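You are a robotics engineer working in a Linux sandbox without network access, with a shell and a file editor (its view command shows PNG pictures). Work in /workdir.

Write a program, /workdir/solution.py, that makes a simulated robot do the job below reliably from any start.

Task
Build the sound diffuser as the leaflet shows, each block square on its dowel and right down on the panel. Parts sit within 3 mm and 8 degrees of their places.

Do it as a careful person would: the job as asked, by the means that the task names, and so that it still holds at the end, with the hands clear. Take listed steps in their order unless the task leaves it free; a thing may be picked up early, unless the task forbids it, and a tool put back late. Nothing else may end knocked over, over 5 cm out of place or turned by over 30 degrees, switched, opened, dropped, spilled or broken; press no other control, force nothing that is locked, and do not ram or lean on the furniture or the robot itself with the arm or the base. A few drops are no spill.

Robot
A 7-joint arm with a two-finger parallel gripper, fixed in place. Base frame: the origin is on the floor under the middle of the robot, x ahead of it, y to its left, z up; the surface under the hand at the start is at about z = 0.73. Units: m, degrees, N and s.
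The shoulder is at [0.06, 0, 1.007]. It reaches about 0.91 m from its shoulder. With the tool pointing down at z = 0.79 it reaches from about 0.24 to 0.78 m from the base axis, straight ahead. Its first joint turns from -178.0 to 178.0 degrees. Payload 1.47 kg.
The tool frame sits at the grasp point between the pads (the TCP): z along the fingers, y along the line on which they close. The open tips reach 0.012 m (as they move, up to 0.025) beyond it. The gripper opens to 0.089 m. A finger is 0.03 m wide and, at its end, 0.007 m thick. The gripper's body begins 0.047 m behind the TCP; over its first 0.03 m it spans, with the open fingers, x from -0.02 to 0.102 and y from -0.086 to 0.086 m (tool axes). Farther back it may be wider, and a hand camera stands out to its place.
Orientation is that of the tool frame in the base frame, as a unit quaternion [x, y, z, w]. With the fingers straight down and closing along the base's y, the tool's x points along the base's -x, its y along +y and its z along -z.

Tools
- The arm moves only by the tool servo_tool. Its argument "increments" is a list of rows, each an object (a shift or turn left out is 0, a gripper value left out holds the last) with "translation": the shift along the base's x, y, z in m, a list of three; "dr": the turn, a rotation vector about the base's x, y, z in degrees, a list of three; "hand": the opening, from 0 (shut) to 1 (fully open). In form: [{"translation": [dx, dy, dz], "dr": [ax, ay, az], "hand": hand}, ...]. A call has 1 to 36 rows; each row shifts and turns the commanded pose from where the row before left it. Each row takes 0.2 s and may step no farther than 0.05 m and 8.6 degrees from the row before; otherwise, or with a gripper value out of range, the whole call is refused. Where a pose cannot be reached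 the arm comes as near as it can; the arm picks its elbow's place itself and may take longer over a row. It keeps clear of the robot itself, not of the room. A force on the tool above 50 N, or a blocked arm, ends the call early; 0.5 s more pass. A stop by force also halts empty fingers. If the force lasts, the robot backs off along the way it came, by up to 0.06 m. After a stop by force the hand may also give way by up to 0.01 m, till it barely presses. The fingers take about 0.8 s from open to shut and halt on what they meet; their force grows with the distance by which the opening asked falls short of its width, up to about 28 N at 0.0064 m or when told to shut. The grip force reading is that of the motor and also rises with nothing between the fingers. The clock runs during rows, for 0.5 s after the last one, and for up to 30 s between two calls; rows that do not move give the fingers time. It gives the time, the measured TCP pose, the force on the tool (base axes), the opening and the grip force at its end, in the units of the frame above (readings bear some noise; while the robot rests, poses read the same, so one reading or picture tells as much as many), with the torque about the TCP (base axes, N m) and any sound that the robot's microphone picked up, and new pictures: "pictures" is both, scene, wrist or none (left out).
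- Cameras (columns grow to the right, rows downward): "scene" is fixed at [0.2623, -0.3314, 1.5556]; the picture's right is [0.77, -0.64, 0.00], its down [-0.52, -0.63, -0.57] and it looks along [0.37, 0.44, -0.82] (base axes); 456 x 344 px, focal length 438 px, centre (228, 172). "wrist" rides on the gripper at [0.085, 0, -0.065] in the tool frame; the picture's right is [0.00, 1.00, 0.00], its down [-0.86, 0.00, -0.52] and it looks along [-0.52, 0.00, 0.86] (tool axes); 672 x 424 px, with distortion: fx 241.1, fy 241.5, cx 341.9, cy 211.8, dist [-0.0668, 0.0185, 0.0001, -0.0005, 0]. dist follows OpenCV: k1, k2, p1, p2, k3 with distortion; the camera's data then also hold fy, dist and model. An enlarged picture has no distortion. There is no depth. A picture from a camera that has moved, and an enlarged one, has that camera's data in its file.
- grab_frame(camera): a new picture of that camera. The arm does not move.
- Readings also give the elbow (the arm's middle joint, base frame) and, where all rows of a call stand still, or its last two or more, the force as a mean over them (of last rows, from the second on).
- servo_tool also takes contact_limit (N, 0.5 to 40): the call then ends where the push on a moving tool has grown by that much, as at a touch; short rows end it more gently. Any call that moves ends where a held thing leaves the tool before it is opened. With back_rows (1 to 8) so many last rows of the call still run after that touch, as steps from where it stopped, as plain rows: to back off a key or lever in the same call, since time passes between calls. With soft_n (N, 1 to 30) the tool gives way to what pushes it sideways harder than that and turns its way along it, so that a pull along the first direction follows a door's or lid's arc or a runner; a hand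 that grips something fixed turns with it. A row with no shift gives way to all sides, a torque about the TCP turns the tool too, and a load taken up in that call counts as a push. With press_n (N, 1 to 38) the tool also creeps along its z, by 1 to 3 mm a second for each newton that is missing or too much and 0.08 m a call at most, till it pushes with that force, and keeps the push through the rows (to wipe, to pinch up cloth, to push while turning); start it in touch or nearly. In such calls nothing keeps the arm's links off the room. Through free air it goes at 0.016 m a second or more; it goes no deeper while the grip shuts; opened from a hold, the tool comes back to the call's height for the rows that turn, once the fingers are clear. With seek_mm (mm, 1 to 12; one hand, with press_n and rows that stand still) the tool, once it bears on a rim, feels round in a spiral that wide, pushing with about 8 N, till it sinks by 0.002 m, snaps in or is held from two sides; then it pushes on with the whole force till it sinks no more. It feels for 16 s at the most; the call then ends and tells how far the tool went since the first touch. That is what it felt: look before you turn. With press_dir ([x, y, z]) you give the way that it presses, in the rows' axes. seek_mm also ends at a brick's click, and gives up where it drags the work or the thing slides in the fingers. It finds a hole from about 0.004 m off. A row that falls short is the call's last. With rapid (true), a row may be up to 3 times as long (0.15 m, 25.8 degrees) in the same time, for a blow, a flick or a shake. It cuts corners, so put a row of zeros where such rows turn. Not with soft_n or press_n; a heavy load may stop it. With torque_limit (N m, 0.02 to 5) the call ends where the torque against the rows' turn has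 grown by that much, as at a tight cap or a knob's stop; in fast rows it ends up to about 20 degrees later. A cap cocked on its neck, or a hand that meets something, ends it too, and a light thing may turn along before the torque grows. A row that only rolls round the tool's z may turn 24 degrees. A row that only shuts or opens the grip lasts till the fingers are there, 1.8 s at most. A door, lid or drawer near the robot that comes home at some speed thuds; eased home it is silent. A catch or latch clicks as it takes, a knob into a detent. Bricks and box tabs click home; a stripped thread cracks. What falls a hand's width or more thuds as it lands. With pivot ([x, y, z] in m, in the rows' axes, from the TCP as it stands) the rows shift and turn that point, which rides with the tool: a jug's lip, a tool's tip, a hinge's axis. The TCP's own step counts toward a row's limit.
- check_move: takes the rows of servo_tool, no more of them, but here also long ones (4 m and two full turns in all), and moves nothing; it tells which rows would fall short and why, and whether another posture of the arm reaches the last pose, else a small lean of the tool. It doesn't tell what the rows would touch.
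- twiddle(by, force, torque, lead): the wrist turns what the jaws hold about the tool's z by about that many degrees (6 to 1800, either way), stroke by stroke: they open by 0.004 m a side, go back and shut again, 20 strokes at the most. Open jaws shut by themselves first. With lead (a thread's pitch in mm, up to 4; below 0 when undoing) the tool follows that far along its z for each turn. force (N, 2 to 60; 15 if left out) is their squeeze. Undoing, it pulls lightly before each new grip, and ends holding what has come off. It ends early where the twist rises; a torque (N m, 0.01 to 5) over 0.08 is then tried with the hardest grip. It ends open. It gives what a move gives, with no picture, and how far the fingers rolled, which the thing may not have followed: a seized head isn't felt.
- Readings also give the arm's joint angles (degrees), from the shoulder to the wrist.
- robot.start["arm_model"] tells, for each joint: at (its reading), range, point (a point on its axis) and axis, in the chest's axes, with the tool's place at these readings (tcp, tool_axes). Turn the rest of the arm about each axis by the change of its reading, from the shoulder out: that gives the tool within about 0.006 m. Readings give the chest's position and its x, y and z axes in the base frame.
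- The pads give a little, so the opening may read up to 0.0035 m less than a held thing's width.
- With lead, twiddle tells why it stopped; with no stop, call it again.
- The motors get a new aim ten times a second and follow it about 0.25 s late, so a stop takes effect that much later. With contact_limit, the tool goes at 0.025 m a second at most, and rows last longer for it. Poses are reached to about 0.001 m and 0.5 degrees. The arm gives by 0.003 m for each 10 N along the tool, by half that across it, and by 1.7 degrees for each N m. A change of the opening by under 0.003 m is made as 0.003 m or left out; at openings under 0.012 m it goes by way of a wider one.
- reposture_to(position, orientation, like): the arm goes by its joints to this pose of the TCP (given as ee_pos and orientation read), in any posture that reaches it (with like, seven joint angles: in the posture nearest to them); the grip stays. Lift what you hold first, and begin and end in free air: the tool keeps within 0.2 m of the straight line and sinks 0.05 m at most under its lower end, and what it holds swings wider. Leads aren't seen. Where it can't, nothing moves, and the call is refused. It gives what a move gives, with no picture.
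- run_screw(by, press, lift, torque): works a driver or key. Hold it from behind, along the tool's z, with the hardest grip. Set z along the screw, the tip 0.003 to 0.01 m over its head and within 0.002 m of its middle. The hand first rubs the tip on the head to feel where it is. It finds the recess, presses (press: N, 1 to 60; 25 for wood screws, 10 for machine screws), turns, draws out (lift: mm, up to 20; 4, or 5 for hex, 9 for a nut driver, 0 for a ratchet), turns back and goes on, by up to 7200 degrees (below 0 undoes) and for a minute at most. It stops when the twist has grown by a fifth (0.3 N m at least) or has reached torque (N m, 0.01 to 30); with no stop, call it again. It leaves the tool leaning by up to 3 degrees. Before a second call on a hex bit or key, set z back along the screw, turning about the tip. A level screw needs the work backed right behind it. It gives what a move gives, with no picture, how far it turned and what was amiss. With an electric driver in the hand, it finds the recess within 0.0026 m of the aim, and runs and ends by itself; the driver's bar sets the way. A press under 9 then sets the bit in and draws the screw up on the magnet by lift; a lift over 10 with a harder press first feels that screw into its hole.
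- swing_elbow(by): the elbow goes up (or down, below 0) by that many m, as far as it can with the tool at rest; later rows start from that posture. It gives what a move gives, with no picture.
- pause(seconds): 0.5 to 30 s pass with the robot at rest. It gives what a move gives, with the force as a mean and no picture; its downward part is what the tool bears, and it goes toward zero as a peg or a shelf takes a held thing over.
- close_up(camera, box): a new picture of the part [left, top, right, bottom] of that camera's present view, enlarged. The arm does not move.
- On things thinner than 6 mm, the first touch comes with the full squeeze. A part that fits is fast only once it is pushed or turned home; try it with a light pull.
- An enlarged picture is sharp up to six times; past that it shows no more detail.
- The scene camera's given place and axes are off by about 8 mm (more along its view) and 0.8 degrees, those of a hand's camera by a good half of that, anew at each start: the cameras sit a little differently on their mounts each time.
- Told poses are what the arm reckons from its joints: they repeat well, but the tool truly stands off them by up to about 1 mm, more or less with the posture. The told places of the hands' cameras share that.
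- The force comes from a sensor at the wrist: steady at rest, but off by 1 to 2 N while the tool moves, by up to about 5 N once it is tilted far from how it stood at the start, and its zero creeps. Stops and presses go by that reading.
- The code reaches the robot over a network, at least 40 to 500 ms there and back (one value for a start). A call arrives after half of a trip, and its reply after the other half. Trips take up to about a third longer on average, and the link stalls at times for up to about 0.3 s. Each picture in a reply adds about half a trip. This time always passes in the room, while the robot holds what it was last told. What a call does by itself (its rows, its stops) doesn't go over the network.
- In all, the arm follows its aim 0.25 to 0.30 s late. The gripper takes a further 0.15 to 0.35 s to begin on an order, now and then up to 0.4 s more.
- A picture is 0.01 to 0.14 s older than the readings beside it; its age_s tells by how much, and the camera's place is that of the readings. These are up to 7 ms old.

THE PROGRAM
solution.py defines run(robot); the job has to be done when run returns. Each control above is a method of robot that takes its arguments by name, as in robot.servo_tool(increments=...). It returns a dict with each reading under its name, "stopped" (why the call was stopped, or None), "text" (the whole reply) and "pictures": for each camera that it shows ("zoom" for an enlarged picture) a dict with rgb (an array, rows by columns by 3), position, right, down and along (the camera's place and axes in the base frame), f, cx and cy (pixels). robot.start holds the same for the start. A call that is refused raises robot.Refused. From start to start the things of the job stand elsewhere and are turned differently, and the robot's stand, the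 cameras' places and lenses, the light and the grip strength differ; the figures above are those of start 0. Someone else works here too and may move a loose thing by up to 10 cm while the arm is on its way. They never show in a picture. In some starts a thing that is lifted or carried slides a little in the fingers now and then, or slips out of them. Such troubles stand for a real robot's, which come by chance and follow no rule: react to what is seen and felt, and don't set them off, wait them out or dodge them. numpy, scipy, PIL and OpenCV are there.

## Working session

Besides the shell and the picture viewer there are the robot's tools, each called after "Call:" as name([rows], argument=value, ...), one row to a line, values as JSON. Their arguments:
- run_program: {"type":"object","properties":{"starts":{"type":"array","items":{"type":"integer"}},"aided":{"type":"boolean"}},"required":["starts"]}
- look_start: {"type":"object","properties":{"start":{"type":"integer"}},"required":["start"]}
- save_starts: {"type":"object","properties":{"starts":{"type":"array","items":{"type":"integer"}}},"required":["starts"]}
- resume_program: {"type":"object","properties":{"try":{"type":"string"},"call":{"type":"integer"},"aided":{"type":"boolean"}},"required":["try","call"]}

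Start 0 reads:
time: 0.0
ee_pos: [0.3767, 0.1082, 1.0743]
orientation: [0.0, 1.0, 0.0, 0.0]
force: [0.0, 0.0, 0.0]
wrist_torque: [0.0, 0.0, 0.0]
width: 0.0889
gripper_force: 0.0
joint angles: [67.3, -36.4, -34.6, 124.8, -19.7, 86.6, -140.6]
elbow: [0.0339, -0.1402, 1.2691]
chest position: [-0.0001, -0.0001, 1.007]
chest axes: [[1.0, 0.0004, 0.0], [-0.0004, 1.0, 0.0], [0.0, 0.0, 1.0]]
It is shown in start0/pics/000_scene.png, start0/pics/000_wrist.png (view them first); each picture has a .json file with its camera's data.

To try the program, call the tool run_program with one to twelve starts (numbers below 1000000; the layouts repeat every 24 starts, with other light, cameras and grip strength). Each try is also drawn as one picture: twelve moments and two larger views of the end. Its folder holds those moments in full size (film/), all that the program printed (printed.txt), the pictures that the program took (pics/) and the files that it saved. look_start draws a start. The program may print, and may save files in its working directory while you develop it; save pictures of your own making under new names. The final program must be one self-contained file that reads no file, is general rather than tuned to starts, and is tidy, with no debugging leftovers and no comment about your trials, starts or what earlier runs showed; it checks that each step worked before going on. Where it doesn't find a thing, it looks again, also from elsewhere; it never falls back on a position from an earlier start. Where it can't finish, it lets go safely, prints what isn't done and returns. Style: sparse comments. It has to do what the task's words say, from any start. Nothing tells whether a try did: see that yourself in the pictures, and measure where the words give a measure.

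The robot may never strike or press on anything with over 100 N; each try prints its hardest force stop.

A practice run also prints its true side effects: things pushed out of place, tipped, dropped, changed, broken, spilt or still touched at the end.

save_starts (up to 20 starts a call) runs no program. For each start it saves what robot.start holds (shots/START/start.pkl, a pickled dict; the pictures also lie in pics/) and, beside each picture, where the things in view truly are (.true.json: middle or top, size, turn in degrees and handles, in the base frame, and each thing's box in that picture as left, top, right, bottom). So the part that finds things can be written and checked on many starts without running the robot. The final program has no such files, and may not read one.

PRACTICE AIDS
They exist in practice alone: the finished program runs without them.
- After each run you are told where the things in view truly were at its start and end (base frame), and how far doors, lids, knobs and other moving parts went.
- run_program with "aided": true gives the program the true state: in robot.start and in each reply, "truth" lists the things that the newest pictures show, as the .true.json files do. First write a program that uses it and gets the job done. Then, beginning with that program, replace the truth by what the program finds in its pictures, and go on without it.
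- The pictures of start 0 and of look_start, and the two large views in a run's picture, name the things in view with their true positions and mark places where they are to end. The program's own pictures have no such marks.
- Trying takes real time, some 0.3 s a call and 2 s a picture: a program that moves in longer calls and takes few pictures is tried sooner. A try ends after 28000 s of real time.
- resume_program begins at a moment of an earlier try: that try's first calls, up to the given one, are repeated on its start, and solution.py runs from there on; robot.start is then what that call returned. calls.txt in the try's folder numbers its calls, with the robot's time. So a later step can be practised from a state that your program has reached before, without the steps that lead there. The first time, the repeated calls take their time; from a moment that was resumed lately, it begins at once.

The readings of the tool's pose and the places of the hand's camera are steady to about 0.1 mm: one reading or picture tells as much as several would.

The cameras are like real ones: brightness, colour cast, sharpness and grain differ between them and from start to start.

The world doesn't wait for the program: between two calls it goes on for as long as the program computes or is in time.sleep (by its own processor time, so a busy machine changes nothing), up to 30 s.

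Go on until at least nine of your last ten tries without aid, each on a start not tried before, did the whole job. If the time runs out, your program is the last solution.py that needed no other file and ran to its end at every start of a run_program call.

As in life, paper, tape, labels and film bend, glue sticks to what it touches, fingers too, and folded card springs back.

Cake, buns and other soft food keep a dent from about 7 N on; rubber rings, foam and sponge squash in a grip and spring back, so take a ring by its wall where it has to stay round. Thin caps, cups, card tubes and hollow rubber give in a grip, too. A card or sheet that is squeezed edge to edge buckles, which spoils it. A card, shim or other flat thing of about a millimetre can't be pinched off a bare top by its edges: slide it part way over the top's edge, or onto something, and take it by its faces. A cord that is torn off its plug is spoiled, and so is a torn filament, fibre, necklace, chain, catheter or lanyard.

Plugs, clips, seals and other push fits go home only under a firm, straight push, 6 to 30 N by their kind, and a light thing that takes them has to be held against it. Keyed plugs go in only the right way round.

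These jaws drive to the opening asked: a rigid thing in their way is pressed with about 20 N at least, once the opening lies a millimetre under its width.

```bash
cd /workdir; ls -laR . | head -50; cat start0/pics/*.json; nproc; free -g; python3 -V
```

```text
.:
total 16
drwxr-xr-x  4 agent agent 4096 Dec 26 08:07 .
drwxr-xr-x 22 root  root  4096 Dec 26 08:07 ..
drwxr-xr-x  2 agent agent 4096 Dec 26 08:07 pics
drwxr-xr-x  3 agent agent 4096 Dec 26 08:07 start0

./pics:
total 8
drwxr-xr-x 2 agent agent 4096 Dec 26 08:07 .
drwxr-xr-x 4 agent agent 4096 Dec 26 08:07 ..

./start0:
total 12
drwxr-xr-x 3 agent agent 4096 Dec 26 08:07 .
drwxr-xr-x 4 agent agent 4096 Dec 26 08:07 ..
drwxr-xr-x 2 agent agent 4096 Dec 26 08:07 pics

./start0/pics:
total 672
drwxr-xr-x 2 agent agent   4096 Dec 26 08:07 .
drwxr-xr-x 3 agent agent   4096 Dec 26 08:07 ..
-rw-r--r-- 1 agent agent    198 Jan  1  1970 000_scene.json
-rw-r--r-- 1 agent agent 244362 Jan  1  1970 000_scene.png
-rw-r--r-- 1 agent agent    274 Jan  1  1970 000_wrist.json
-rw-r--r-- 1 agent agent 424208 Jan  1  1970 000_wrist.png
{"position": [0.2623, -0.3314, 1.5556], "right": [0.7698, -0.6383, 0.0], "down": [-0.5229, -0.6307, -0.5735], "along": [0.366, 0.4415, -0.8192], "f": 438.3, "cx": 228.0, "cy": 172.0, "age_s": 0.037}{"position": [0.2918, 0.1078, 1.1388], "right": [-0.0021, 1.0, 0.0005], "down": [0.8554, 0.0015, 0.5181], "along": [0.5181, 0.0015, -0.8554], "f": 241.1, "cx": 341.9, "cy": 211.8, "fy": 241.5, "dist": [-0.0668, 0.0185, 0.0001, -0.0005, 0], "model": "radial", "age_s": 0.022}2
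               total        used        free      shared  buff/cache   available
Mem:               3           0           3           0           0           3
Swap:              0           0           0
Python 3.13.15
```

View /workdir/start0/pics/000_scene.png

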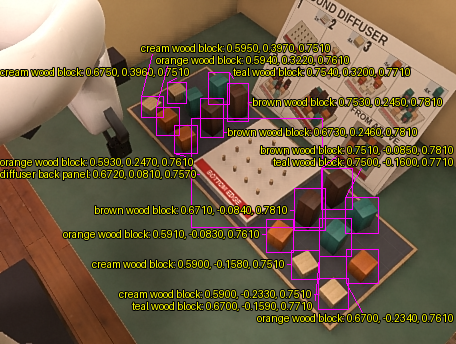

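View /workdir/start0/pics/000_wrist.png

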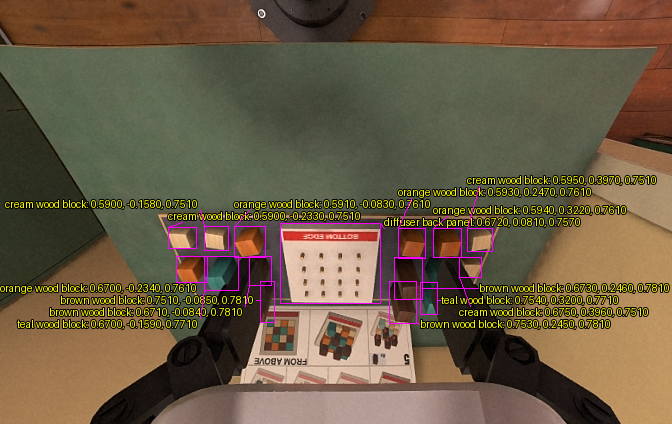

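Call:
save_starts(starts=[0,1,2,3,4,5,6,7,8,9,10,11])

```text
shots/0: start.pkl, pics/000_scene.true.json, pics/000_wrist.true.json
shots/1: start.pkl, pics/000_scene.true.json, pics/000_wrist.true.json
shots/2: start.pkl, pics/000_scene.true.json, pics/000_wrist.true.json
shots/3: start.pkl, pics/000_scene.true.json, pics/000_wrist.true.json
shots/4: start.pkl, pics/000_scene.true.json, pics/000_wrist.true.json
shots/5: start.pkl, pics/000_scene.true.json, pics/000_wrist.true.json
shots/6: start.pkl, pics/000_scene.true.json, pics/000_wrist.true.json
shots/7: start.pkl, pics/000_scene.true.json, pics/000_wrist.true.json
shots/8: start.pkl, pics/000_scene.true.json, pics/000_wrist.true.json
shots/9: start.pkl, pics/000_scene.true.json, pics/000_wrist.true.json
shots/10: start.pkl, pics/000_scene.true.json, pics/000_wrist.true.json
shots/11: start.pkl, pics/000_scene.true.json, pics/000_wrist.true.json
```

Call:
look_start(start=1)

```text
time: 0.0
ee_pos: [0.3536, -0.3355, 1.0191]
orientation: [0.0, 1.0, 0.0, 0.0]
force: [0.0, 0.0, 0.0]
wrist_torque: [0.0, 0.0, 0.0]
width: 0.0887
gripper_force: 0.1
joint angles: [-47.1, -6.2, -1.6, 115.1, -0.2, 71.0, 131.4]
elbow: [0.073, -0.0162, 1.3041]
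chest position: [0.0, 0.0, 1.007]
chest axes: [[1.0, 0.0, 0.0], [0.0, 1.0, 0.0], [0.0, 0.0, 1.0]]
pictures: runs/002_start1/pics/000_scene.png, runs/002_start1/pics/000_wrist.png
```

```bash
cd /workdir; ls -R shots/0; cat shots/0/pics/000_wrist.true.json; echo; python3 -c "
import pickle
d=pickle.load(open('shots/0/start.pkl','rb'))
for k,v in d.items():
    if k=='pictures':
        for c,p in v.items(): print(c,{a:(b if a!='rgb' else b.shape) for a,b in p.items()})
    else: print(k,v)
"; pip list 2>/dev/null
```

```text
shots/0:
pics
start.pkl

shots/0/pics:
000_scene.json
000_scene.png
000_scene.true.json
000_wrist.json
000_wrist.png
000_wrist.true.json
{"time_s": 0.0, "things": [{"name": "diffuser back panel", "centre": [0.672, 0.081, 0.757], "size": [0.2, 0.224, 0.037], "yaw": -90.0, "tilt": 0, "foot_top_z": [0.739, 0.776], "box": [280, 223, 380, 303]}, {"name": "teal wood block", "centre": [0.75, -0.16, 0.771], "size": [0.038, 0.038, 0.065], "yaw": -102.0, "tilt": 0, "foot_top_z": [0.739, 0.804]}, {"name": "brown wood block", "centre": [0.751, -0.085, 0.781], "size": [0.038, 0.038, 0.085], "yaw": -95.0, "tilt": 0, "foot_top_z": [0.739, 0.824], "box": [260, 281, 274, 322]}, {"name": "orange wood block", "centre": [0.67, -0.234, 0.761], "size": [0.038, 0.038, 0.045], "yaw": -88.0, "tilt": 0, "foot_top_z": [0.739, 0.784], "box": [176, 256, 207, 282]}, {"name": "brown wood block", "centre": [0.671, -0.084, 0.781], "size": [0.038, 0.038, 0.085], "yaw": -81.0, "tilt": 0, "foot_top_z": [0.739, 0.824], "box": [249, 256, 271, 285]}, {"name": "brown wood block", "centre": [0.753, 0.245, 0.781], "size": [0.038, 0.038, 0.085], "yaw": -99.0, "tilt": 0, "foot_top_z": [0.739, 0.824], "box": [389, 281, 416, 323]}, {"name": "cream wood block", "centre": [0.59, -0.233, 0.751], "size":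 [0.038, 0.038, 0.025], "yaw": -92.0, "tilt": 0, "foot_top_z": [0.739, 0.764], "box": [168, 227, 196, 248]}, {"name": "teal wood block", "centre": [0.67, -0.159, 0.771], "size": [0.038, 0.038, 0.065], "yaw": -85.0, "tilt": 0, "foot_top_z": [0.739, 0.804], "box": [204, 256, 238, 290]}, {"name": "orange wood block", "centre": [0.591, -0.083, 0.761], "size": [0.038, 0.038, 0.045], "yaw": -78.0, "tilt": 0, "foot_top_z": [0.739, 0.784], "box": [234, 226, 265, 257]}, {"name": "orange wood block", "centre": [0.593, 0.247, 0.761], "size": [0.038, 0.038, 0.045], "yaw": -96.0, "tilt": 0, "foot_top_z": [0.739, 0.784], "box": [398, 228, 425, 258]}, {"name": "teal wood block", "centre": [0.754, 0.32, 0.771], "size": [0.038, 0.038, 0.065], "yaw": -89.0, "tilt": 0, "foot_top_z": [0.739, 0.804], "box": [420, 282, 437, 314]}, {"name": "brown wood block", "centre": [0.673, 0.246, 0.781], "size": [0.038, 0.038, 0.085], "yaw": -82.0, "tilt": 0, "foot_top_z": [0.739, 0.824], "box": [394, 257, 422, 299]}, {"name": "cream wood block", "centre": [0.59, -0.158, 0.751], "size": [0.038, 0.038, 0.025], "yaw": -100.0, "tilt": 0, "foot_top_z": [0.739, 0.764], "box": [204, 226, 228, 250]}, {"name": "cream wood block", "centre": [0.675, 0.396, 0.751], "size": [0.038, 0.038, 0.025], "yaw": -93.0, "tilt": 0, "foot_top_z": [0.739, 0.764], "box": [459, 257, 481, 277]}, {"name": "orange wood block", "centre": [0.594, 0.322, 0.761], "size": [0.038, 0.038, 0.045], "yaw": -86.0, "tilt": 0, "foot_top_z": [0.739, 0.784], "box": [433, 228, 461, 257]}, {"name": "cream wood block", "centre": [0.595, 0.397, 0.751], "size": [0.038, 0.038, 0.025], "yaw": -79.0, "tilt": 0, "foot_top_z": [0.739, 0.764], "box": [467, 228, 492, 251]}]}
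stopped None
text time: 0.0
ee_pos: [0.3767, 0.1082, 1.0743]
orientation: [0.0, 1.0, 0.0, 0.0]
force: [0.0, 0.0, 0.0]
wrist_torque: [0.0, 0.0, 0.0]
width: 0.0889
gripper_force: 0.0
joint angles: [67.3, -36.4, -34.6, 124.8, -19.7, 86.6, -140.6]
elbow: [0.0339, -0.1402, 1.2691]
chest position: [-0.0001, -0.0001, 1.007]
chest axes: [[1.0, 0.0004, 0.0], [-0.0004, 1.0, 0.0], [0.0, 0.0, 1.0]]
time 0.0
ee_pos [0.3767, 0.1082, 1.0743]
orientation [0.0, 1.0, 0.0, 0.0]
force [0.0, 0.0, 0.0]
wrist_torque [0.0, 0.0, 0.0]
width 0.0889
gripper_force 0.0
joint angles [67.3, -36.4, -34.6, 124.8, -19.7, 86.6, -140.6]
elbow [0.0339, -0.1402, 1.2691]
chest position [-0.0001, -0.0001, 1.007]
chest axes [[1.0, 0.0004, 0.0], [-0.0004, 1.0, 0.0], [0.0, 0.0, 1.0]]
scene {'position': array([ 0.2623, -0.3314,  1.5556]), 'right': array([ 0.7698, -0.6383,  0.    ]), 'down': array([-0.5229, -0.6307, -0.5735]), 'along': array([ 0.366 ,  0.4415, -0.8192]), 'f': 438.3, 'cx': 228.0, 'cy': 172.0, 'age_s': 0.037, 'rgb': (344, 456, 3)}
wrist {'position': array([0.2918, 0.1078, 1.1388]), 'right': array([-2.1e-03,  1.0e+00,  5.0e-04]), 'down': array([0.8554, 0.0015, 0.5181]), 'along': array([ 0.5181,  0.0015, -0.8554]), 'f': 241.1, 'cx': 341.9, 'cy': 211.8, 'fy': 241.5, 'dist': array([-0.0668,  0.0185,  0.0001, -0.0005,  0.    ]), 'model': 'radial', 'age_s': 0.022, 'rgb': (424, 672, 3)}
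arm_model {'at': [67.27, -36.36, -34.63, 124.8, -19.73, 86.63, -140.6], 'range': [[-175.0, 175.0], [-116.0, 118.0], [-175.0, 175.0], [-3.0, 181.0], [-175.0, 175.0], [-95.0, 178.0], [-175.0, 175.0]], 'point': [[0.06, 0.0, 0.0], [0.06, 0.0, 0.0], [-0.0071, -0.1602, 0.236], [0.0338, -0.1397, 0.2616], [0.318, 0.0599, 0.3142], [0.318, 0.0599, 0.3142], [0.3767, 0.1081, 0.2171]], 'axis': [[0.0, 0.0, 1.0], [-0.9223, 0.3864, 0.0], [-0.2291, -0.5468, 0.8053], [-0.5821, 0.74, 0.3369], [0.7713, 0.6337, -0.0591], [-0.6348, 0.7727, -0.0001], [-0.0001, -0.0002, -1.0]], 'slides': [False, False, False, False, False, False, False], 'tcp': [0.3767, 0.1081, 0.0673], 'tool_axes': [[-1.0, -0.0001, 0.0001], [-0.0001, 1.0, -0.0002], [-0.0001, -0.0002, -1.0]]}
```

```bash
cd /workdir; python3 -c "
from PIL import Image
W=Image.new('RGB',(456*4,344*3))
for i in range(12):
    W.paste(Image.open(f'shots/{i}/pics/000_scene.png'),((i%4)*456,(i//4)*344))
W.save('pics/scenes.png')
W=Image.new('RGB',(672*3,424*4))
for i in range(12):
    W.paste(Image.open(f'shots/{i}/pics/000_wrist.png'),((i%3)*672,(i//3)*424))
W.save('pics/wrists.png')
"
```

```text
(no output)
```

View /workdir/pics/scenes.png

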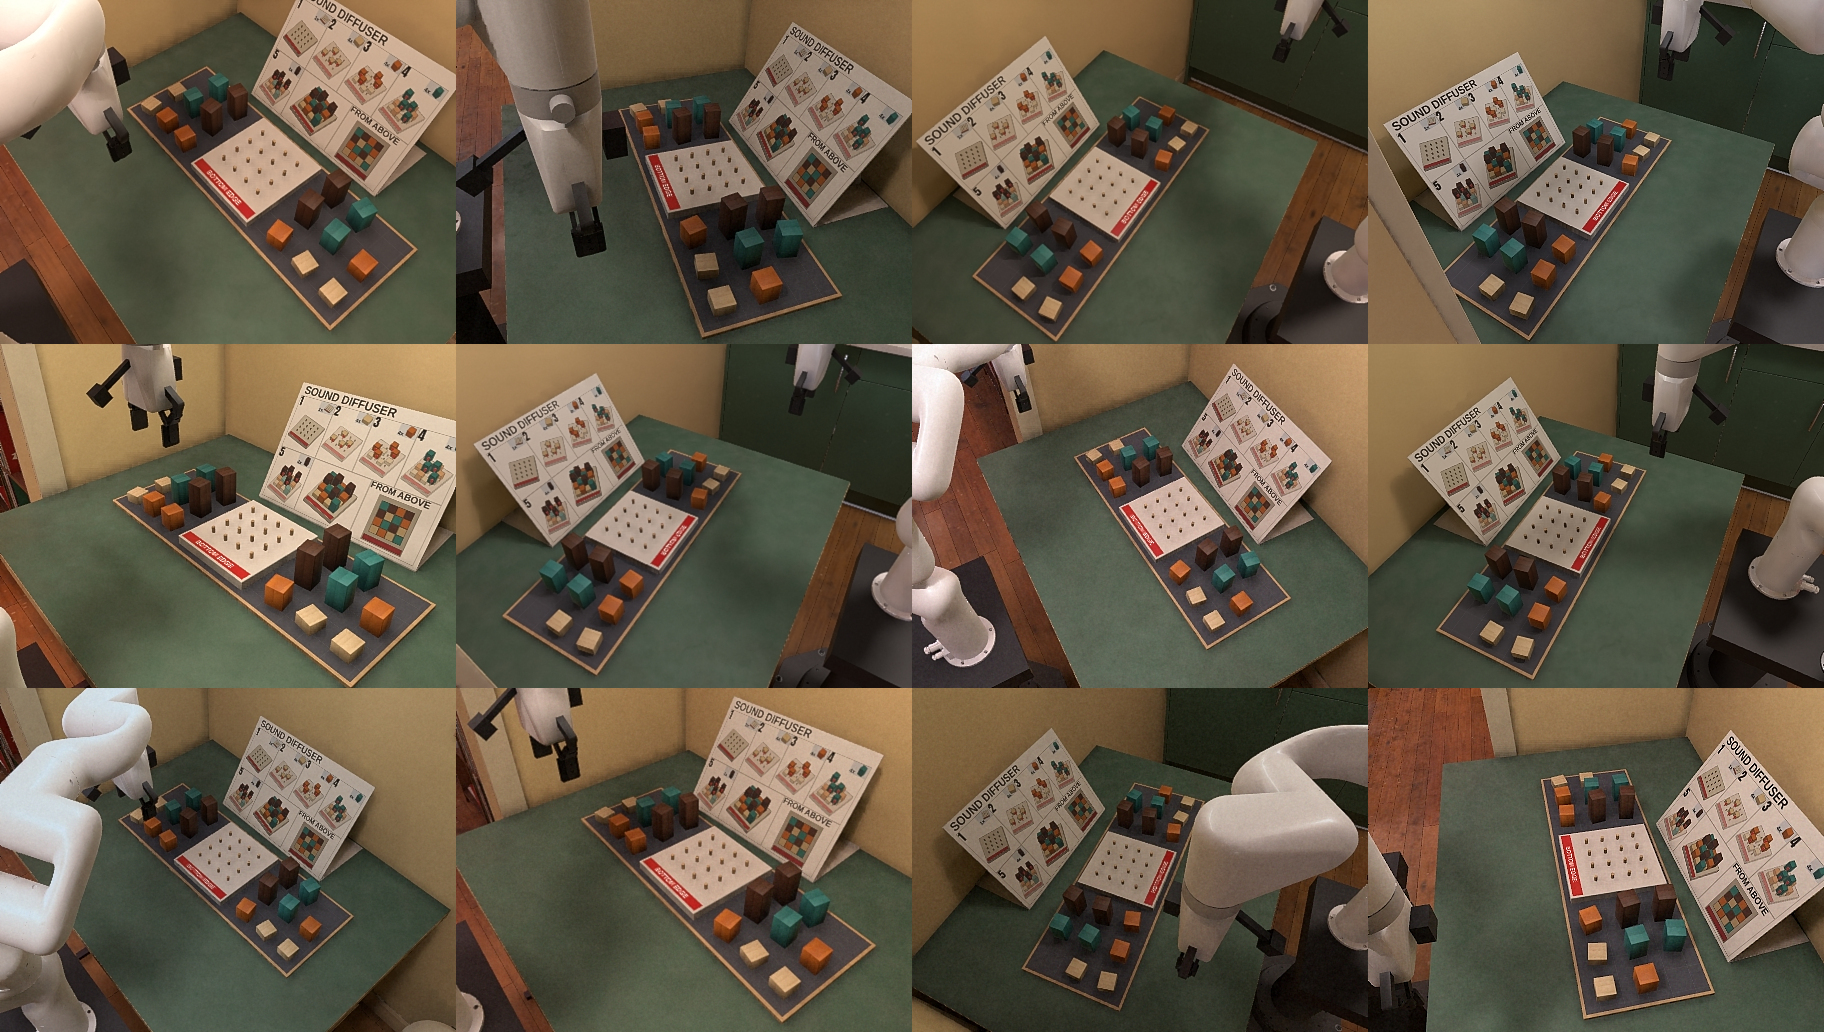

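View /workdir/pics/wrists.png

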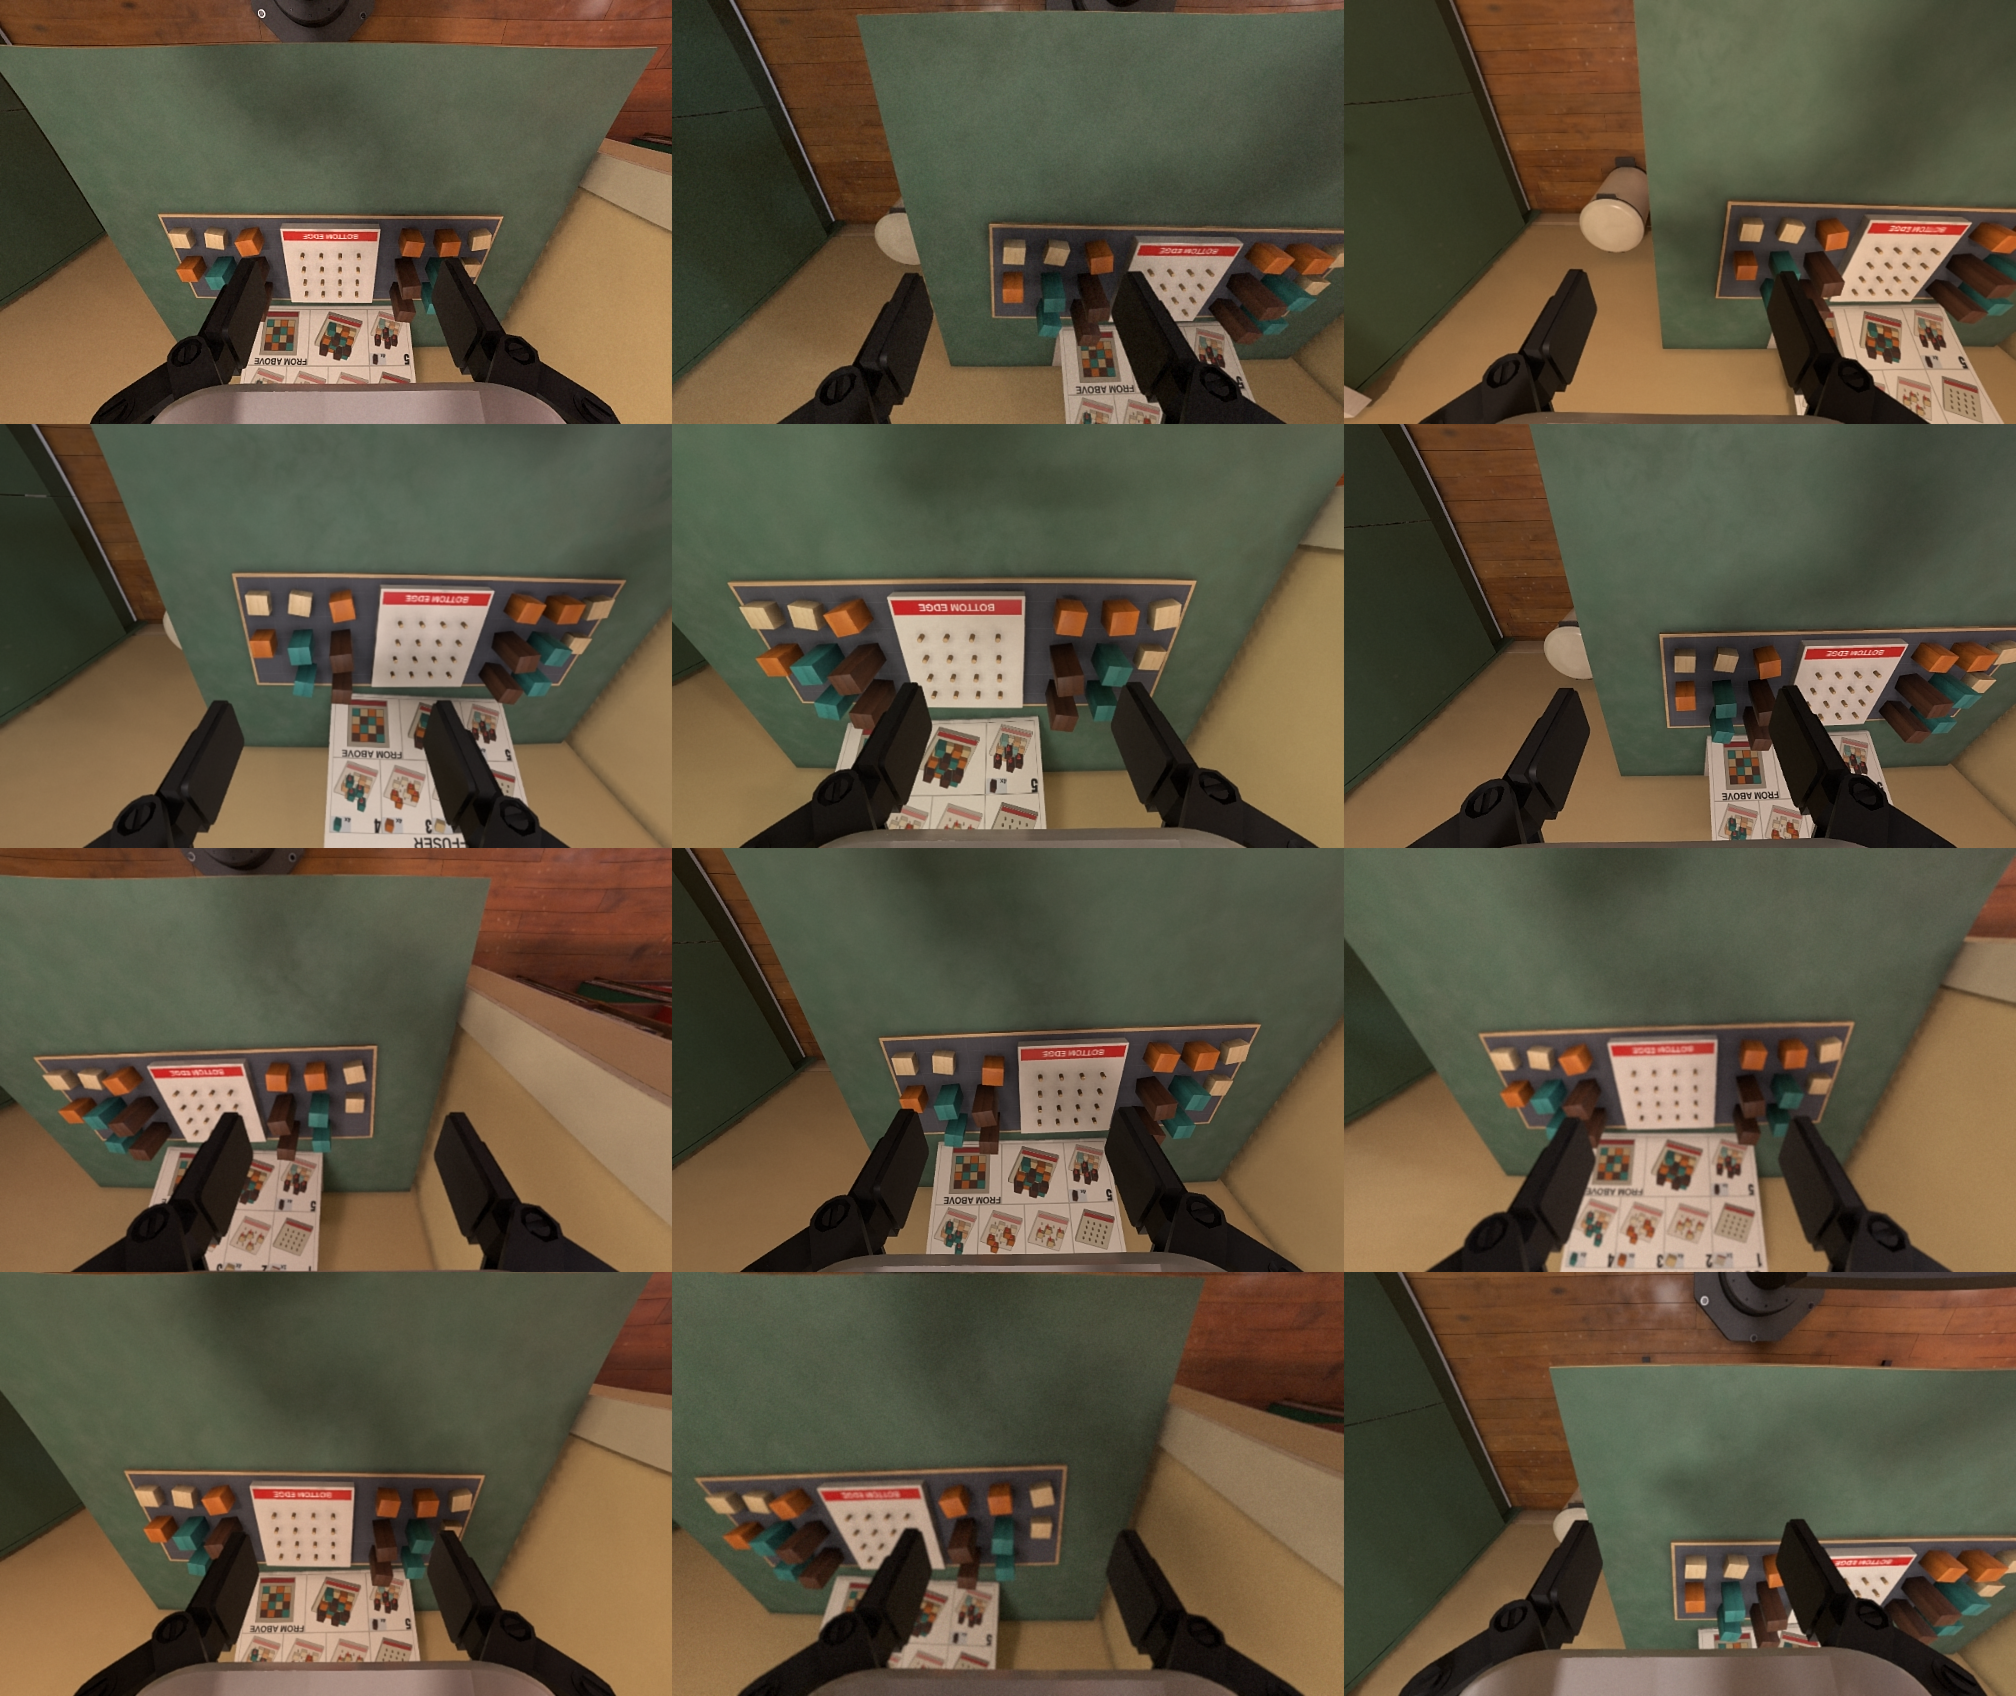

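Call:
save_starts(starts=[12,13,14,15,16,17,18,19,20,21,22,23])

```text
shots/12: start.pkl, pics/000_scene.true.json, pics/000_wrist.true.json
shots/13: start.pkl, pics/000_scene.true.json, pics/000_wrist.true.json
shots/14: start.pkl, pics/000_scene.true.json, pics/000_wrist.true.json
shots/15: start.pkl, pics/000_scene.true.json, pics/000_wrist.true.json
shots/16: start.pkl, pics/000_scene.true.json, pics/000_wrist.true.json
shots/17: start.pkl, pics/000_scene.true.json, pics/000_wrist.true.json
shots/18: start.pkl, pics/000_scene.true.json, pics/000_wrist.true.json
shots/19: start.pkl, pics/000_scene.true.json, pics/000_wrist.true.json
shots/20: start.pkl, pics/000_scene.true.json, pics/000_wrist.true.json
shots/21: start.pkl, pics/000_scene.true.json, pics/000_wrist.true.json
shots/22: start.pkl, pics/000_scene.true.json, pics/000_wrist.true.json
shots/23: start.pkl, pics/000_scene.true.json, pics/000_wrist.true.json
```

```bash
cd /workdir; cat > solution.py <<'EOF'
import numpy as np
def run(robot):
    r = robot.close_up(camera='scene', box=[250, 0, 456, 200])
    print(r['text'])
    print({k:(v if k!='rgb' else v.shape) for k,v in r['pictures']['zoom'].items()})
    r = robot.close_up(camera='scene', box=[325, 115, 400, 185])
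    print({k:(v if k!='rgb' else v.shape) for k,v in r['pictures']['zoom'].items()})
    r = robot.close_up(camera='scene', box=[180, 110, 330, 230])
    r = robot.close_up(camera='wrist', box=[270, 215, 390, 310])
    print(r['text'])
    print({k:(v if k!='rgb' else v.shape) for k,v in r['pictures']['zoom'].items()})
    print(robot.start.get('truth'))
EOF
```

```text
(no output)
```

Call:
run_program(starts=[0], aided=true)

```text
start 0: the program ran to its end; ended at 1 s after 4 calls; force stops 0; side effects: none; picture: runs/004_start0/film.png
truly, at the start (base frame, m): diffuser back panel middle [0.672, 0.081, 0.757], turned -90.0 degrees; teal wood block middle [0.75, -0.16, 0.771], turned -102.0 degrees; brown wood block middle [0.751, -0.085, 0.781], turned -95.0 degrees; orange wood block middle [0.67, -0.234, 0.761], turned -88.0 degrees; brown wood block middle [0.671, -0.084, 0.781], turned -81.0 degrees; brown wood block middle [0.753, 0.245, 0.781], turned -99.0 degrees; cream wood block middle [0.59, -0.233, 0.751], turned -92.0 degrees; teal wood block middle [0.67, -0.159, 0.771], turned -85.0 degrees; orange wood block middle [0.591, -0.083, 0.761], turned -78.0 degrees; orange wood block middle [0.593, 0.247, 0.761], turned -96.0 degrees; teal wood block middle [0.754, 0.32, 0.771], turned -89.0 degrees; brown wood block middle [0.673, 0.246, 0.781], turned -82.0 degrees; cream wood block middle [0.59, -0.158, 0.751], turned -100.0 degrees; cream wood block middle [0.675, 0.396, 0.751], turned -93.0 degrees; orange wood block middle [0.594, 0.322, 0.761], turned -86.0 degrees; cream wood block middle [0.595, 0.397, 0.751], turned -79.0 degrees
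truly, at the end (base frame, m): diffuser back panel middle [0.672, 0.081, 0.757], turned -90.0 degrees; teal wood block middle [0.75, -0.16, 0.771], turned -102.0 degrees; brown wood block middle [0.751, -0.085, 0.781], turned -95.0 degrees; orange wood block middle [0.67, -0.234, 0.761], turned -88.0 degrees; brown wood block middle [0.671, -0.084, 0.781], turned -81.0 degrees; brown wood block middle [0.753, 0.245, 0.781], turned -99.0 degrees; cream wood block middle [0.59, -0.233, 0.751], turned -92.0 degrees; teal wood block middle [0.67, -0.159, 0.771], turned -85.0 degrees; orange wood block middle [0.591, -0.083, 0.761], turned -78.0 degrees; orange wood block middle [0.593, 0.247, 0.761], turned -96.0 degrees; teal wood block middle [0.754, 0.32, 0.771], turned -89.0 degrees; brown wood block middle [0.673, 0.246, 0.781], turned -82.0 degrees; cream wood block middle [0.59, -0.158, 0.751], turned -100.0 degrees; cream wood block middle [0.675, 0.396, 0.751], turned -93.0 degrees; orange wood block middle [0.594, 0.322, 0.761], turned -86.0 degrees; cream wood block middle [0.595, 0.397, 0.751], turned -79.0 degrees
ay([ 0.5183,  0.0012, -0.8553]), 'f': 1056.6, 'cx': 389.1, 'cy': -14.2, 'age_s': 0.029, 'rgb': (422, 672, 3)}
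[{'name': 'diffuser back panel', 'centre': [0.672, 0.081, 0.757], 'size': [0.2, 0.224, 0.037], 'yaw': -90.0, 'tilt': 0, 'foot_top_z': [0.739, 0.776]}, {'name': 'teal wood block', 'centre': [0.75, -0.16, 0.771], 'size': [0.038, 0.038, 0.065], 'yaw': -102.0, 'tilt': 0, 'foot_top_z': [0.739, 0.804]}, {'name': 'brown wood block', 'centre': [0.751, -0.085, 0.781], 'size': [0.038, 0.038, 0.085], 'yaw': -95.0, 'tilt': 0, 'foot_top_z': [0.739, 0.824]}, {'name': 'orange wood block', 'centre': [0.67, -0.234, 0.761], 'size': [0.038, 0.038, 0.045], 'yaw': -88.0, 'tilt': 0, 'foot_top_z': [0.739, 0.784]}, {'name': 'brown wood block', 'centre': [0.671, -0.084, 0.781], 'size': [0.038, 0.038, 0.085], 'yaw': -81.0, 'tilt': 0, 'foot_top_z': [0.739, 0.824]}, {'name': 'brown wood block', 'centre': [0.753, 0.245, 0.781], 'size': [0.038, 0.038, 0.085], 'yaw': -99.0, 'tilt': 0, 'foot_top_z': [0.739, 0.824]}, {'name': 'cream wood block', 'centre': [0.59, -0.233, 0.751], 'size': [0.038, 0.038, 0.025], 'yaw': -92.0, 'tilt': 0, 'foot_top_z': [0.739, 0.764]}, {'name': 'teal wood block', 'centre': [0.67, -0.159, 0.771], 'size': [0.038, 0.038, 0.065], 'yaw': -85.0, 'tilt': 0, 'foot_top_z': [0.739, 0.804]}, {'name': 'orange wood block', 'centre': [0.591, -0.083, 0.761], 'size': [0.038, 0.038, 0.045], 'yaw': -78.0, 'tilt': 0, 'foot_top_z': [0.739, 0.784]}, {'name': 'orange wood block', 'centre': [0.593, 0.247, 0.761], 'size': [0.038, 0.038, 0.045], 'yaw': -96.0, 'tilt': 0, 'foot_top_z': [0.739, 0.784]}, {'name': 'teal wood block', 'centre': [0.754, 0.32, 0.771], 'size': [0.038, 0.038, 0.065], 'yaw': -89.0, 'tilt': 0, 'foot_top_z': [0.739, 0.804]}, {'name': 'brown wood block', 'centre': [0.673, 0.246, 0.781], 'size': [0.038, 0.038, 0.085], 'yaw': -82.0, 'tilt': 0, 'foot_top_z': [0.739, 0.824]}, {'name':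 'cream wood block', 'centre': [0.59, -0.158, 0.751], 'size': [0.038, 0.038, 0.025], 'yaw': -100.0, 'tilt': 0, 'foot_top_z': [0.739, 0.764]}, {'name': 'cream wood block', 'centre': [0.675, 0.396, 0.751], 'size': [0.038, 0.038, 0.025], 'yaw': -93.0, 'tilt': 0, 'foot_top_z': [0.739, 0.764]}, {'name': 'orange wood block', 'centre': [0.594, 0.322, 0.761], 'size': [0.038, 0.038, 0.045], 'yaw': -86.0, 'tilt': 0, 'foot_top_z': [0.739, 0.784]}, {'name': 'cream wood block', 'centre': [0.595, 0.397, 0.751], 'size': [0.038, 0.038, 0.025], 'yaw': -79.0, 'tilt': 0, 'foot_top_z': [0.739, 0.764]}]
```

```bash
cd /workdir; ls -R runs/004_start0 | head -40; head -c 2500 runs/004_start0/printed.txt; cat runs/004_start0/calls.txt; python3 -c "
import json,pickle
for i in range(24):
    t=json.load(open(f'shots/{i}/pics/000_scene.true.json'))['things']
    d=pickle.load(open(f'shots/{i}/start.pkl','rb'))
    p=[x for x in t if 'panel' in x['name']]
    w=d['pictures']['wrist']
    print(i,len(t),p and (p[0]['centre'],p[0]['size'],p[0]['yaw']), d['ee_pos'], d['chest position'], set((x['name'][:4],tuple(x['size'])) for x in t)==set([('diff',(.2,.224,.037)),('teal',(.038,.038,.065)),('brow',(.038,.038,.085)),('oran',(.038,.038,.045)),('crea',(.038,.038,.025))]), (w['position']-d['ee_pos']).round(4), w['along'], w['f'], w['cx'],w['cy'])
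"
```

```text
runs/004_start0:
calls.txt
film
film.png
pics
printed.txt
solution.py

runs/004_start0/film:
00_0s.png
01_0s.png
02_0s.png
03_0s.png
04_0s.png
05_0s.png
06_1s.png
07_1s.png
08_1s.png
09_1s.png
10_1s.png
11_1s.png

runs/004_start0/pics:
000_scene.json
000_scene.png
000_wrist.json
000_wrist.png
001_zoom.json
001_zoom.png
002_zoom.json
002_zoom.png
003_zoom.json
003_zoom.png
004_zoom.json
004_zoom.png
1.72 times; it has an f, cx and cy of its own
{'position': array([ 0.2623, -0.3314,  1.5556]), 'right': array([ 0.7698, -0.6383,  0.    ]), 'down': array([-0.5229, -0.6307, -0.5735]), 'along': array([ 0.366 ,  0.4415, -0.8192]), 'f': 753.8, 'cx': 63.8, 'cy': 295.8, 'age_s': 0.04, 'rgb': (344, 456, 3)}
{'position': array([ 0.2623, -0.3314,  1.5556]), 'right': array([ 0.7698, -0.6383,  0.    ]), 'down': array([-0.5229, -0.6307, -0.5735]), 'along': array([ 0.366 ,  0.4415, -0.8192]), 'f': 2153.7, 'cx': -433.0, 'cy': 280.1, 'age_s': 0.05, 'rgb': (344, 456, 3)}
4.38 times; it has an f, cx and cy of its own
{'position': array([0.2918, 0.1077, 1.1388]), 'right': array([-1.8e-03,  1.0e+00,  3.0e-04]), 'down': array([0.8553, 0.0013, 0.5183]), 'along': array([ 0.5183,  0.0012, -0.8553]), 'f': 1056.6, 'cx': 389.1, 'cy': -14.2, 'age_s': 0.029, 'rgb': (422, 672, 3)}
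[{'name': 'diffuser back panel', 'centre': [0.672, 0.081, 0.757], 'size': [0.2, 0.224, 0.037], 'yaw': -90.0, 'tilt': 0, 'foot_top_z': [0.739, 0.776]}, {'name': 'teal wood block', 'centre': [0.75, -0.16, 0.771], 'size': [0.038, 0.038, 0.065], 'yaw': -102.0, 'tilt': 0, 'foot_top_z': [0.739, 0.804]}, {'name': 'brown wood block', 'centre': [0.751, -0.085, 0.781], 'size': [0.038, 0.038, 0.085], 'yaw': -95.0, 'tilt': 0, 'foot_top_z': [0.739, 0.824]}, {'name': 'orange wood block', 'centre': [0.67, -0.234, 0.761], 'size': [0.038, 0.038, 0.045], 'yaw': -88.0, 'tilt': 0, 'foot_top_z': [0.739, 0.784]}, {'name': 'brown wood block', 'centre': [0.671, -0.084, 0.781], 'size': [0.038, 0.038, 0.085], 'yaw': -81.0, 'tilt': 0, 'foot_top_z': [0.739, 0.824]}, {'name': 'brown wood block', 'centre': [0.753, 0.245, 0.781], 'size': [0.038, 0.038, 0.085], 'yaw': -99.0, 'tilt': 0, 'foot_top_z': [0.739, 0.824]}, {'name': 'cream wood block', 'centre': [0.59, -0.233, 0.751], 'size': [0.038, 0.038, 0.025], 'yaw': -92.0, 'tilt': 0, 'foot_top_z': [0.739, 0.764]}, {'name': 'teal wood block', 'centre': [0.67, -0.159, 0.771], 'size': [0.038, 0.038, 0.065], 'yaw': -85.0, 'tilt': 0, 'foot_top_z': [0.739, 0.804]}, {'name': 'orange wood block', 'centre': [0.591, -0.083, 0.761], 'size': [0.038, 0.038, 0.045], 'yaw': -78.0, 'tilt': 0, 'foot_top_z': [0.739, 0.784]}, {'name': 'orange wood block', 'centre': [0.593, 0.247, 0.761], 'size': [0.038, 0.038, 0.045], 'yaw': -96.0, 'tilt': 0, 'foot_top_z': [0.739, 0.784]}, {'name': 'teal wood block', 'centre': [0.754, 0.32, 0.771], 'size': [0.038, 0.038, 0.065], 'yaw': -89.0, 'tilt': 0, 'foot_top_z': [0.739, 1 0.1 s close_up
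2 0.2 s close_up
3 0.3 s close_up
4 0.4 s close_up
0 16 ([0.672, 0.081, 0.757], [0.2, 0.224, 0.037], -90.0) [0.3767, 0.1082, 1.0743] [-0.0001, -0.0001, 1.007] True [-0.0849 -0.0004  0.0645] [ 0.5181  0.0015 -0.8554] 241.1 341.9 211.8
1 16 ([0.636, -0.028, 0.757], [0.2, 0.224, 0.037], -92.0) [0.3536, -0.3355, 1.0191] [0.0, 0.0, 1.007] True [-0.0869 -0.0007  0.0665] [ 0.5177 -0.0012 -0.8556] 241.1 341.9 211.8
2 16 ([0.684, 0.123, 0.757], [0.2, 0.224, 0.037], -91.0) [0.4347, -0.3102, 1.0463] [0.0, -0.0001, 1.0071] True [-0.0861  0.0006  0.0659] [ 0.5184 -0.0012 -0.8551] 241.1 341.9 211.8
3 16 ([0.62, 0.086, 0.757], [0.2, 0.224, 0.037], -91.0) [0.4553, -0.0829, 1.0874] [0.0, -0.0, 1.007] True [-0.0859  0.001   0.0658] [ 0.5172 -0.0024 -0.8558] 241.1 341.9 211.8
4 16 ([0.612, 0.182, 0.757], [0.2, 0.224, 0.037], -90.0) [0.461, 0.2694, 1.0138] [-0.0, 0.0002, 1.0072] True [-0.0869 -0.0006  0.0659] [ 5.180e-01  6.000e-04 -8.555e-01] 241.1 341.9 211.8
5 16 ([0.681, 0.13, 0.757], [0.2, 0.224, 0.037], -89.0) [0.4212, -0.192, 1.0415] [-0.0001, 0.0001, 1.0071] True [-0.0871 -0.0005  0.0658] [ 0.5177  0.0011 -0.8555] 241.1 341.9 211.8
6 16 ([0.665, 0.077, 0.757], [0.2, 0.224, 0.037], -88.0) [0.3904, 0.3645, 1.0863] [-0.0, -0.0, 1.0071] True [-0.0862 -0.0009  0.0659] [ 0.5176  0.0016 -0.8556] 241.1 341.9 211.8
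7 16 ([0.614, 0.12, 0.757], [0.2, 0.224, 0.037], -88.0) [0.3914, 0.0116, 1.0695] [0.0001, 0.0001, 1.007] True [-0.0857  0.0002  0.0659] [ 5.168e-01  4.000e-04 -8.561e-01] 241.1 341.9 211.8
8 16 ([0.639, 0.134, 0.757], [0.2, 0.224, 0.037], -88.0) [0.4183, 0.1751, 1.0865] [-0.0002, 0.0002, 1.0071] True [-0.0867  0.0007  0.0658] [ 0.5176  0.0027 -0.8556] 241.1 341.9 211.8
9 16 ([0.638, 0.025, 0.757], [0.2, 0.224, 0.037], -91.0) [0.3773, 0.1048, 1.0727] [0.0001, 0.0, 1.0069] True [-0.0857  0.0005  0.0661] [ 0.5172  0.001  -0.8559] 241.1 341.9 211.8
10 16 ([0.666, 0.075, 0.757], [0.2, 0.224, 0.037], -87.0) [0.4127, 0.3393, 1.0483] [0.0001, 0.0001, 1.0071] True [-0.0869 -0.0002  0.0661] [ 5.168e-01 -7.000e-04 -8.561e-01] 241.1 341.9 211.8
11 16 ([0.67, 0.077, 0.757], [0.2, 0.224, 0.037], -90.0) [0.308, -0.2536, 0.9814] [0.0001, -0.0001, 1.0071] True [-0.0861 -0.0002  0.066 ] [ 0.5165  0.004  -0.8563] 241.1 341.9 211.8
12 16 ([0.619, 0.218, 0.757], [0.2, 0.224, 0.037], -89.0) [0.3098, 0.353, 0.9888] [0.0, -0.0001, 1.0069] True [-0.0867 -0.0003  0.066 ] [ 0.5172 -0.0011 -0.8559] 241.1 341.9 211.8
13 16 ([0.61, -0.022, 0.757], [0.2, 0.224, 0.037], -90.0) [0.4259, -0.0403, 1.0491] [0.0, 0.0, 1.007] True [-0.0869 -0.0005  0.0656] [ 0.5197 -0.0031 -0.8544] 241.1 341.9 211.8
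14 16 ([0.644, 0.136, 0.757], [0.2, 0.224, 0.037], -90.0) [0.443, -0.1348, 1.0056] [-0.0, 0.0001, 1.007] True [-0.086   0.0001  0.0658] [ 0.5164  0.0023 -0.8563] 241.1 341.9 211.8
15 16 ([0.669, 0.134, 0.757], [0.2, 0.224, 0.037], -89.0) [0.4566, -0.2769, 0.986] [0.0002, 0.0001, 1.0069] True [-0.0862 -0.0011  0.0659] [ 5.154e-01  2.000e-04 -8.569e-01] 241.1 341.9 211.8
16 16 ([0.678, 0.118, 0.757], [0.2, 0.224, 0.037], -87.0) [0.3751, 0.1125, 1.0492] [-0.0, 0.0002, 1.0072] True [-0.0858  0.      0.0661] [ 0.5185  0.004  -0.8551] 241.1 341.9 211.8
17 16 ([0.666, 0.07, 0.757], [0.2, 0.224, 0.037], -89.0) [0.4146, 0.2052, 1.0691] [0.0001, 0.0, 1.007] True [-0.0864 -0.0005  0.066 ] [ 0.5184 -0.0018 -0.8551] 241.1 341.9 211.8
18 16 ([0.628, 0.129, 0.757], [0.2, 0.224, 0.037], -89.0) [0.4607, -0.0474, 1.061] [0.0001, 0.0, 1.0072] True [-0.0858  0.0003  0.0657] [ 0.5175  0.0012 -0.8557] 241.1 341.9 211.8
19 16 ([0.62, 0.177, 0.757], [0.2, 0.224, 0.037], -90.0) [0.4552, -0.0853, 1.0355] [-0.0001, -0.0001, 1.007] True [-0.0864 -0.0008  0.066 ] [ 0.5162  0.0013 -0.8565] 241.1 341.9 211.8
20 16 ([0.668, 0.068, 0.757], [0.2, 0.224, 0.037], -89.0) [0.451, 0.2855, 1.0008] [0.0001, -0.0, 1.0069] True [-0.0855 -0.0002  0.066 ] [ 0.5189  0.0012 -0.8548] 241.1 341.9 211.8
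21 16 ([0.67, 0.123, 0.757], [0.2, 0.224, 0.037], -90.0) [0.4536, -0.0926, 1.0531] [-0.0, -0.0001, 1.0069] True [-0.0866 -0.0004  0.0661] [ 0.5166  0.001  -0.8562] 241.1 341.9 211.8
22 16 ([0.667, 0.023, 0.757], [0.2, 0.224, 0.037], -87.0) [0.3709, 0.1244, 1.0702] [0.0, -0.0001, 1.007] True [-0.0865  0.0008  0.0662] [ 5.153e-01 -4.000e-04 -8.571e-01] 241.1 341.9 211.8
23 16 ([0.621, 0.118, 0.757], [0.2, 0.224, 0.037], -88.0) [0.4048, 0.348, 1.0897] [-0.0001, -0.0001, 1.007] True [-0.0863  0.0008  0.0661] [ 5.191e-01 -4.000e-04 -8.547e-01] 241.1 341.9 211.8
```

View /workdir/runs/004_start0/film.png

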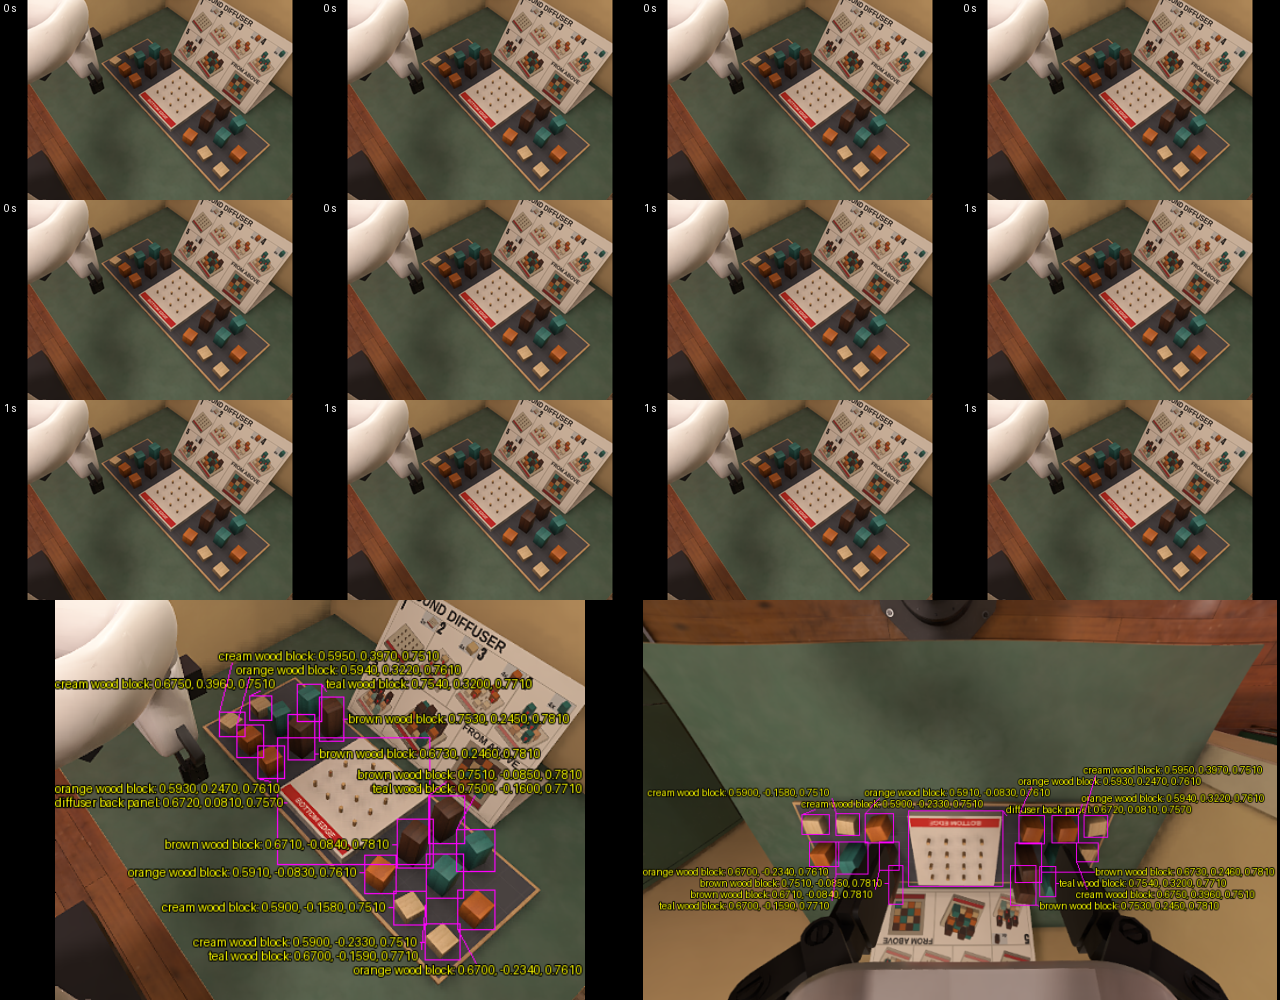

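```bash
cd /workdir; python3 -c "
from PIL import Image
W=Image.new('RGB',(1400,1000))
d='runs/004_start0/pics/'
W.paste(Image.open(d+'001_zoom.png').resize((684,516),Image.LANCZOS),(0,0))
W.paste(Image.open(d+'002_zoom.png').resize((684,516),Image.LANCZOS),(700,0))
W.paste(Image.open(d+'003_zoom.png'),(0,520))
W.paste(Image.open(d+'004_zoom.png'),(700,520))
W.save('pics/a.png')"
```

```text
(no output)
```

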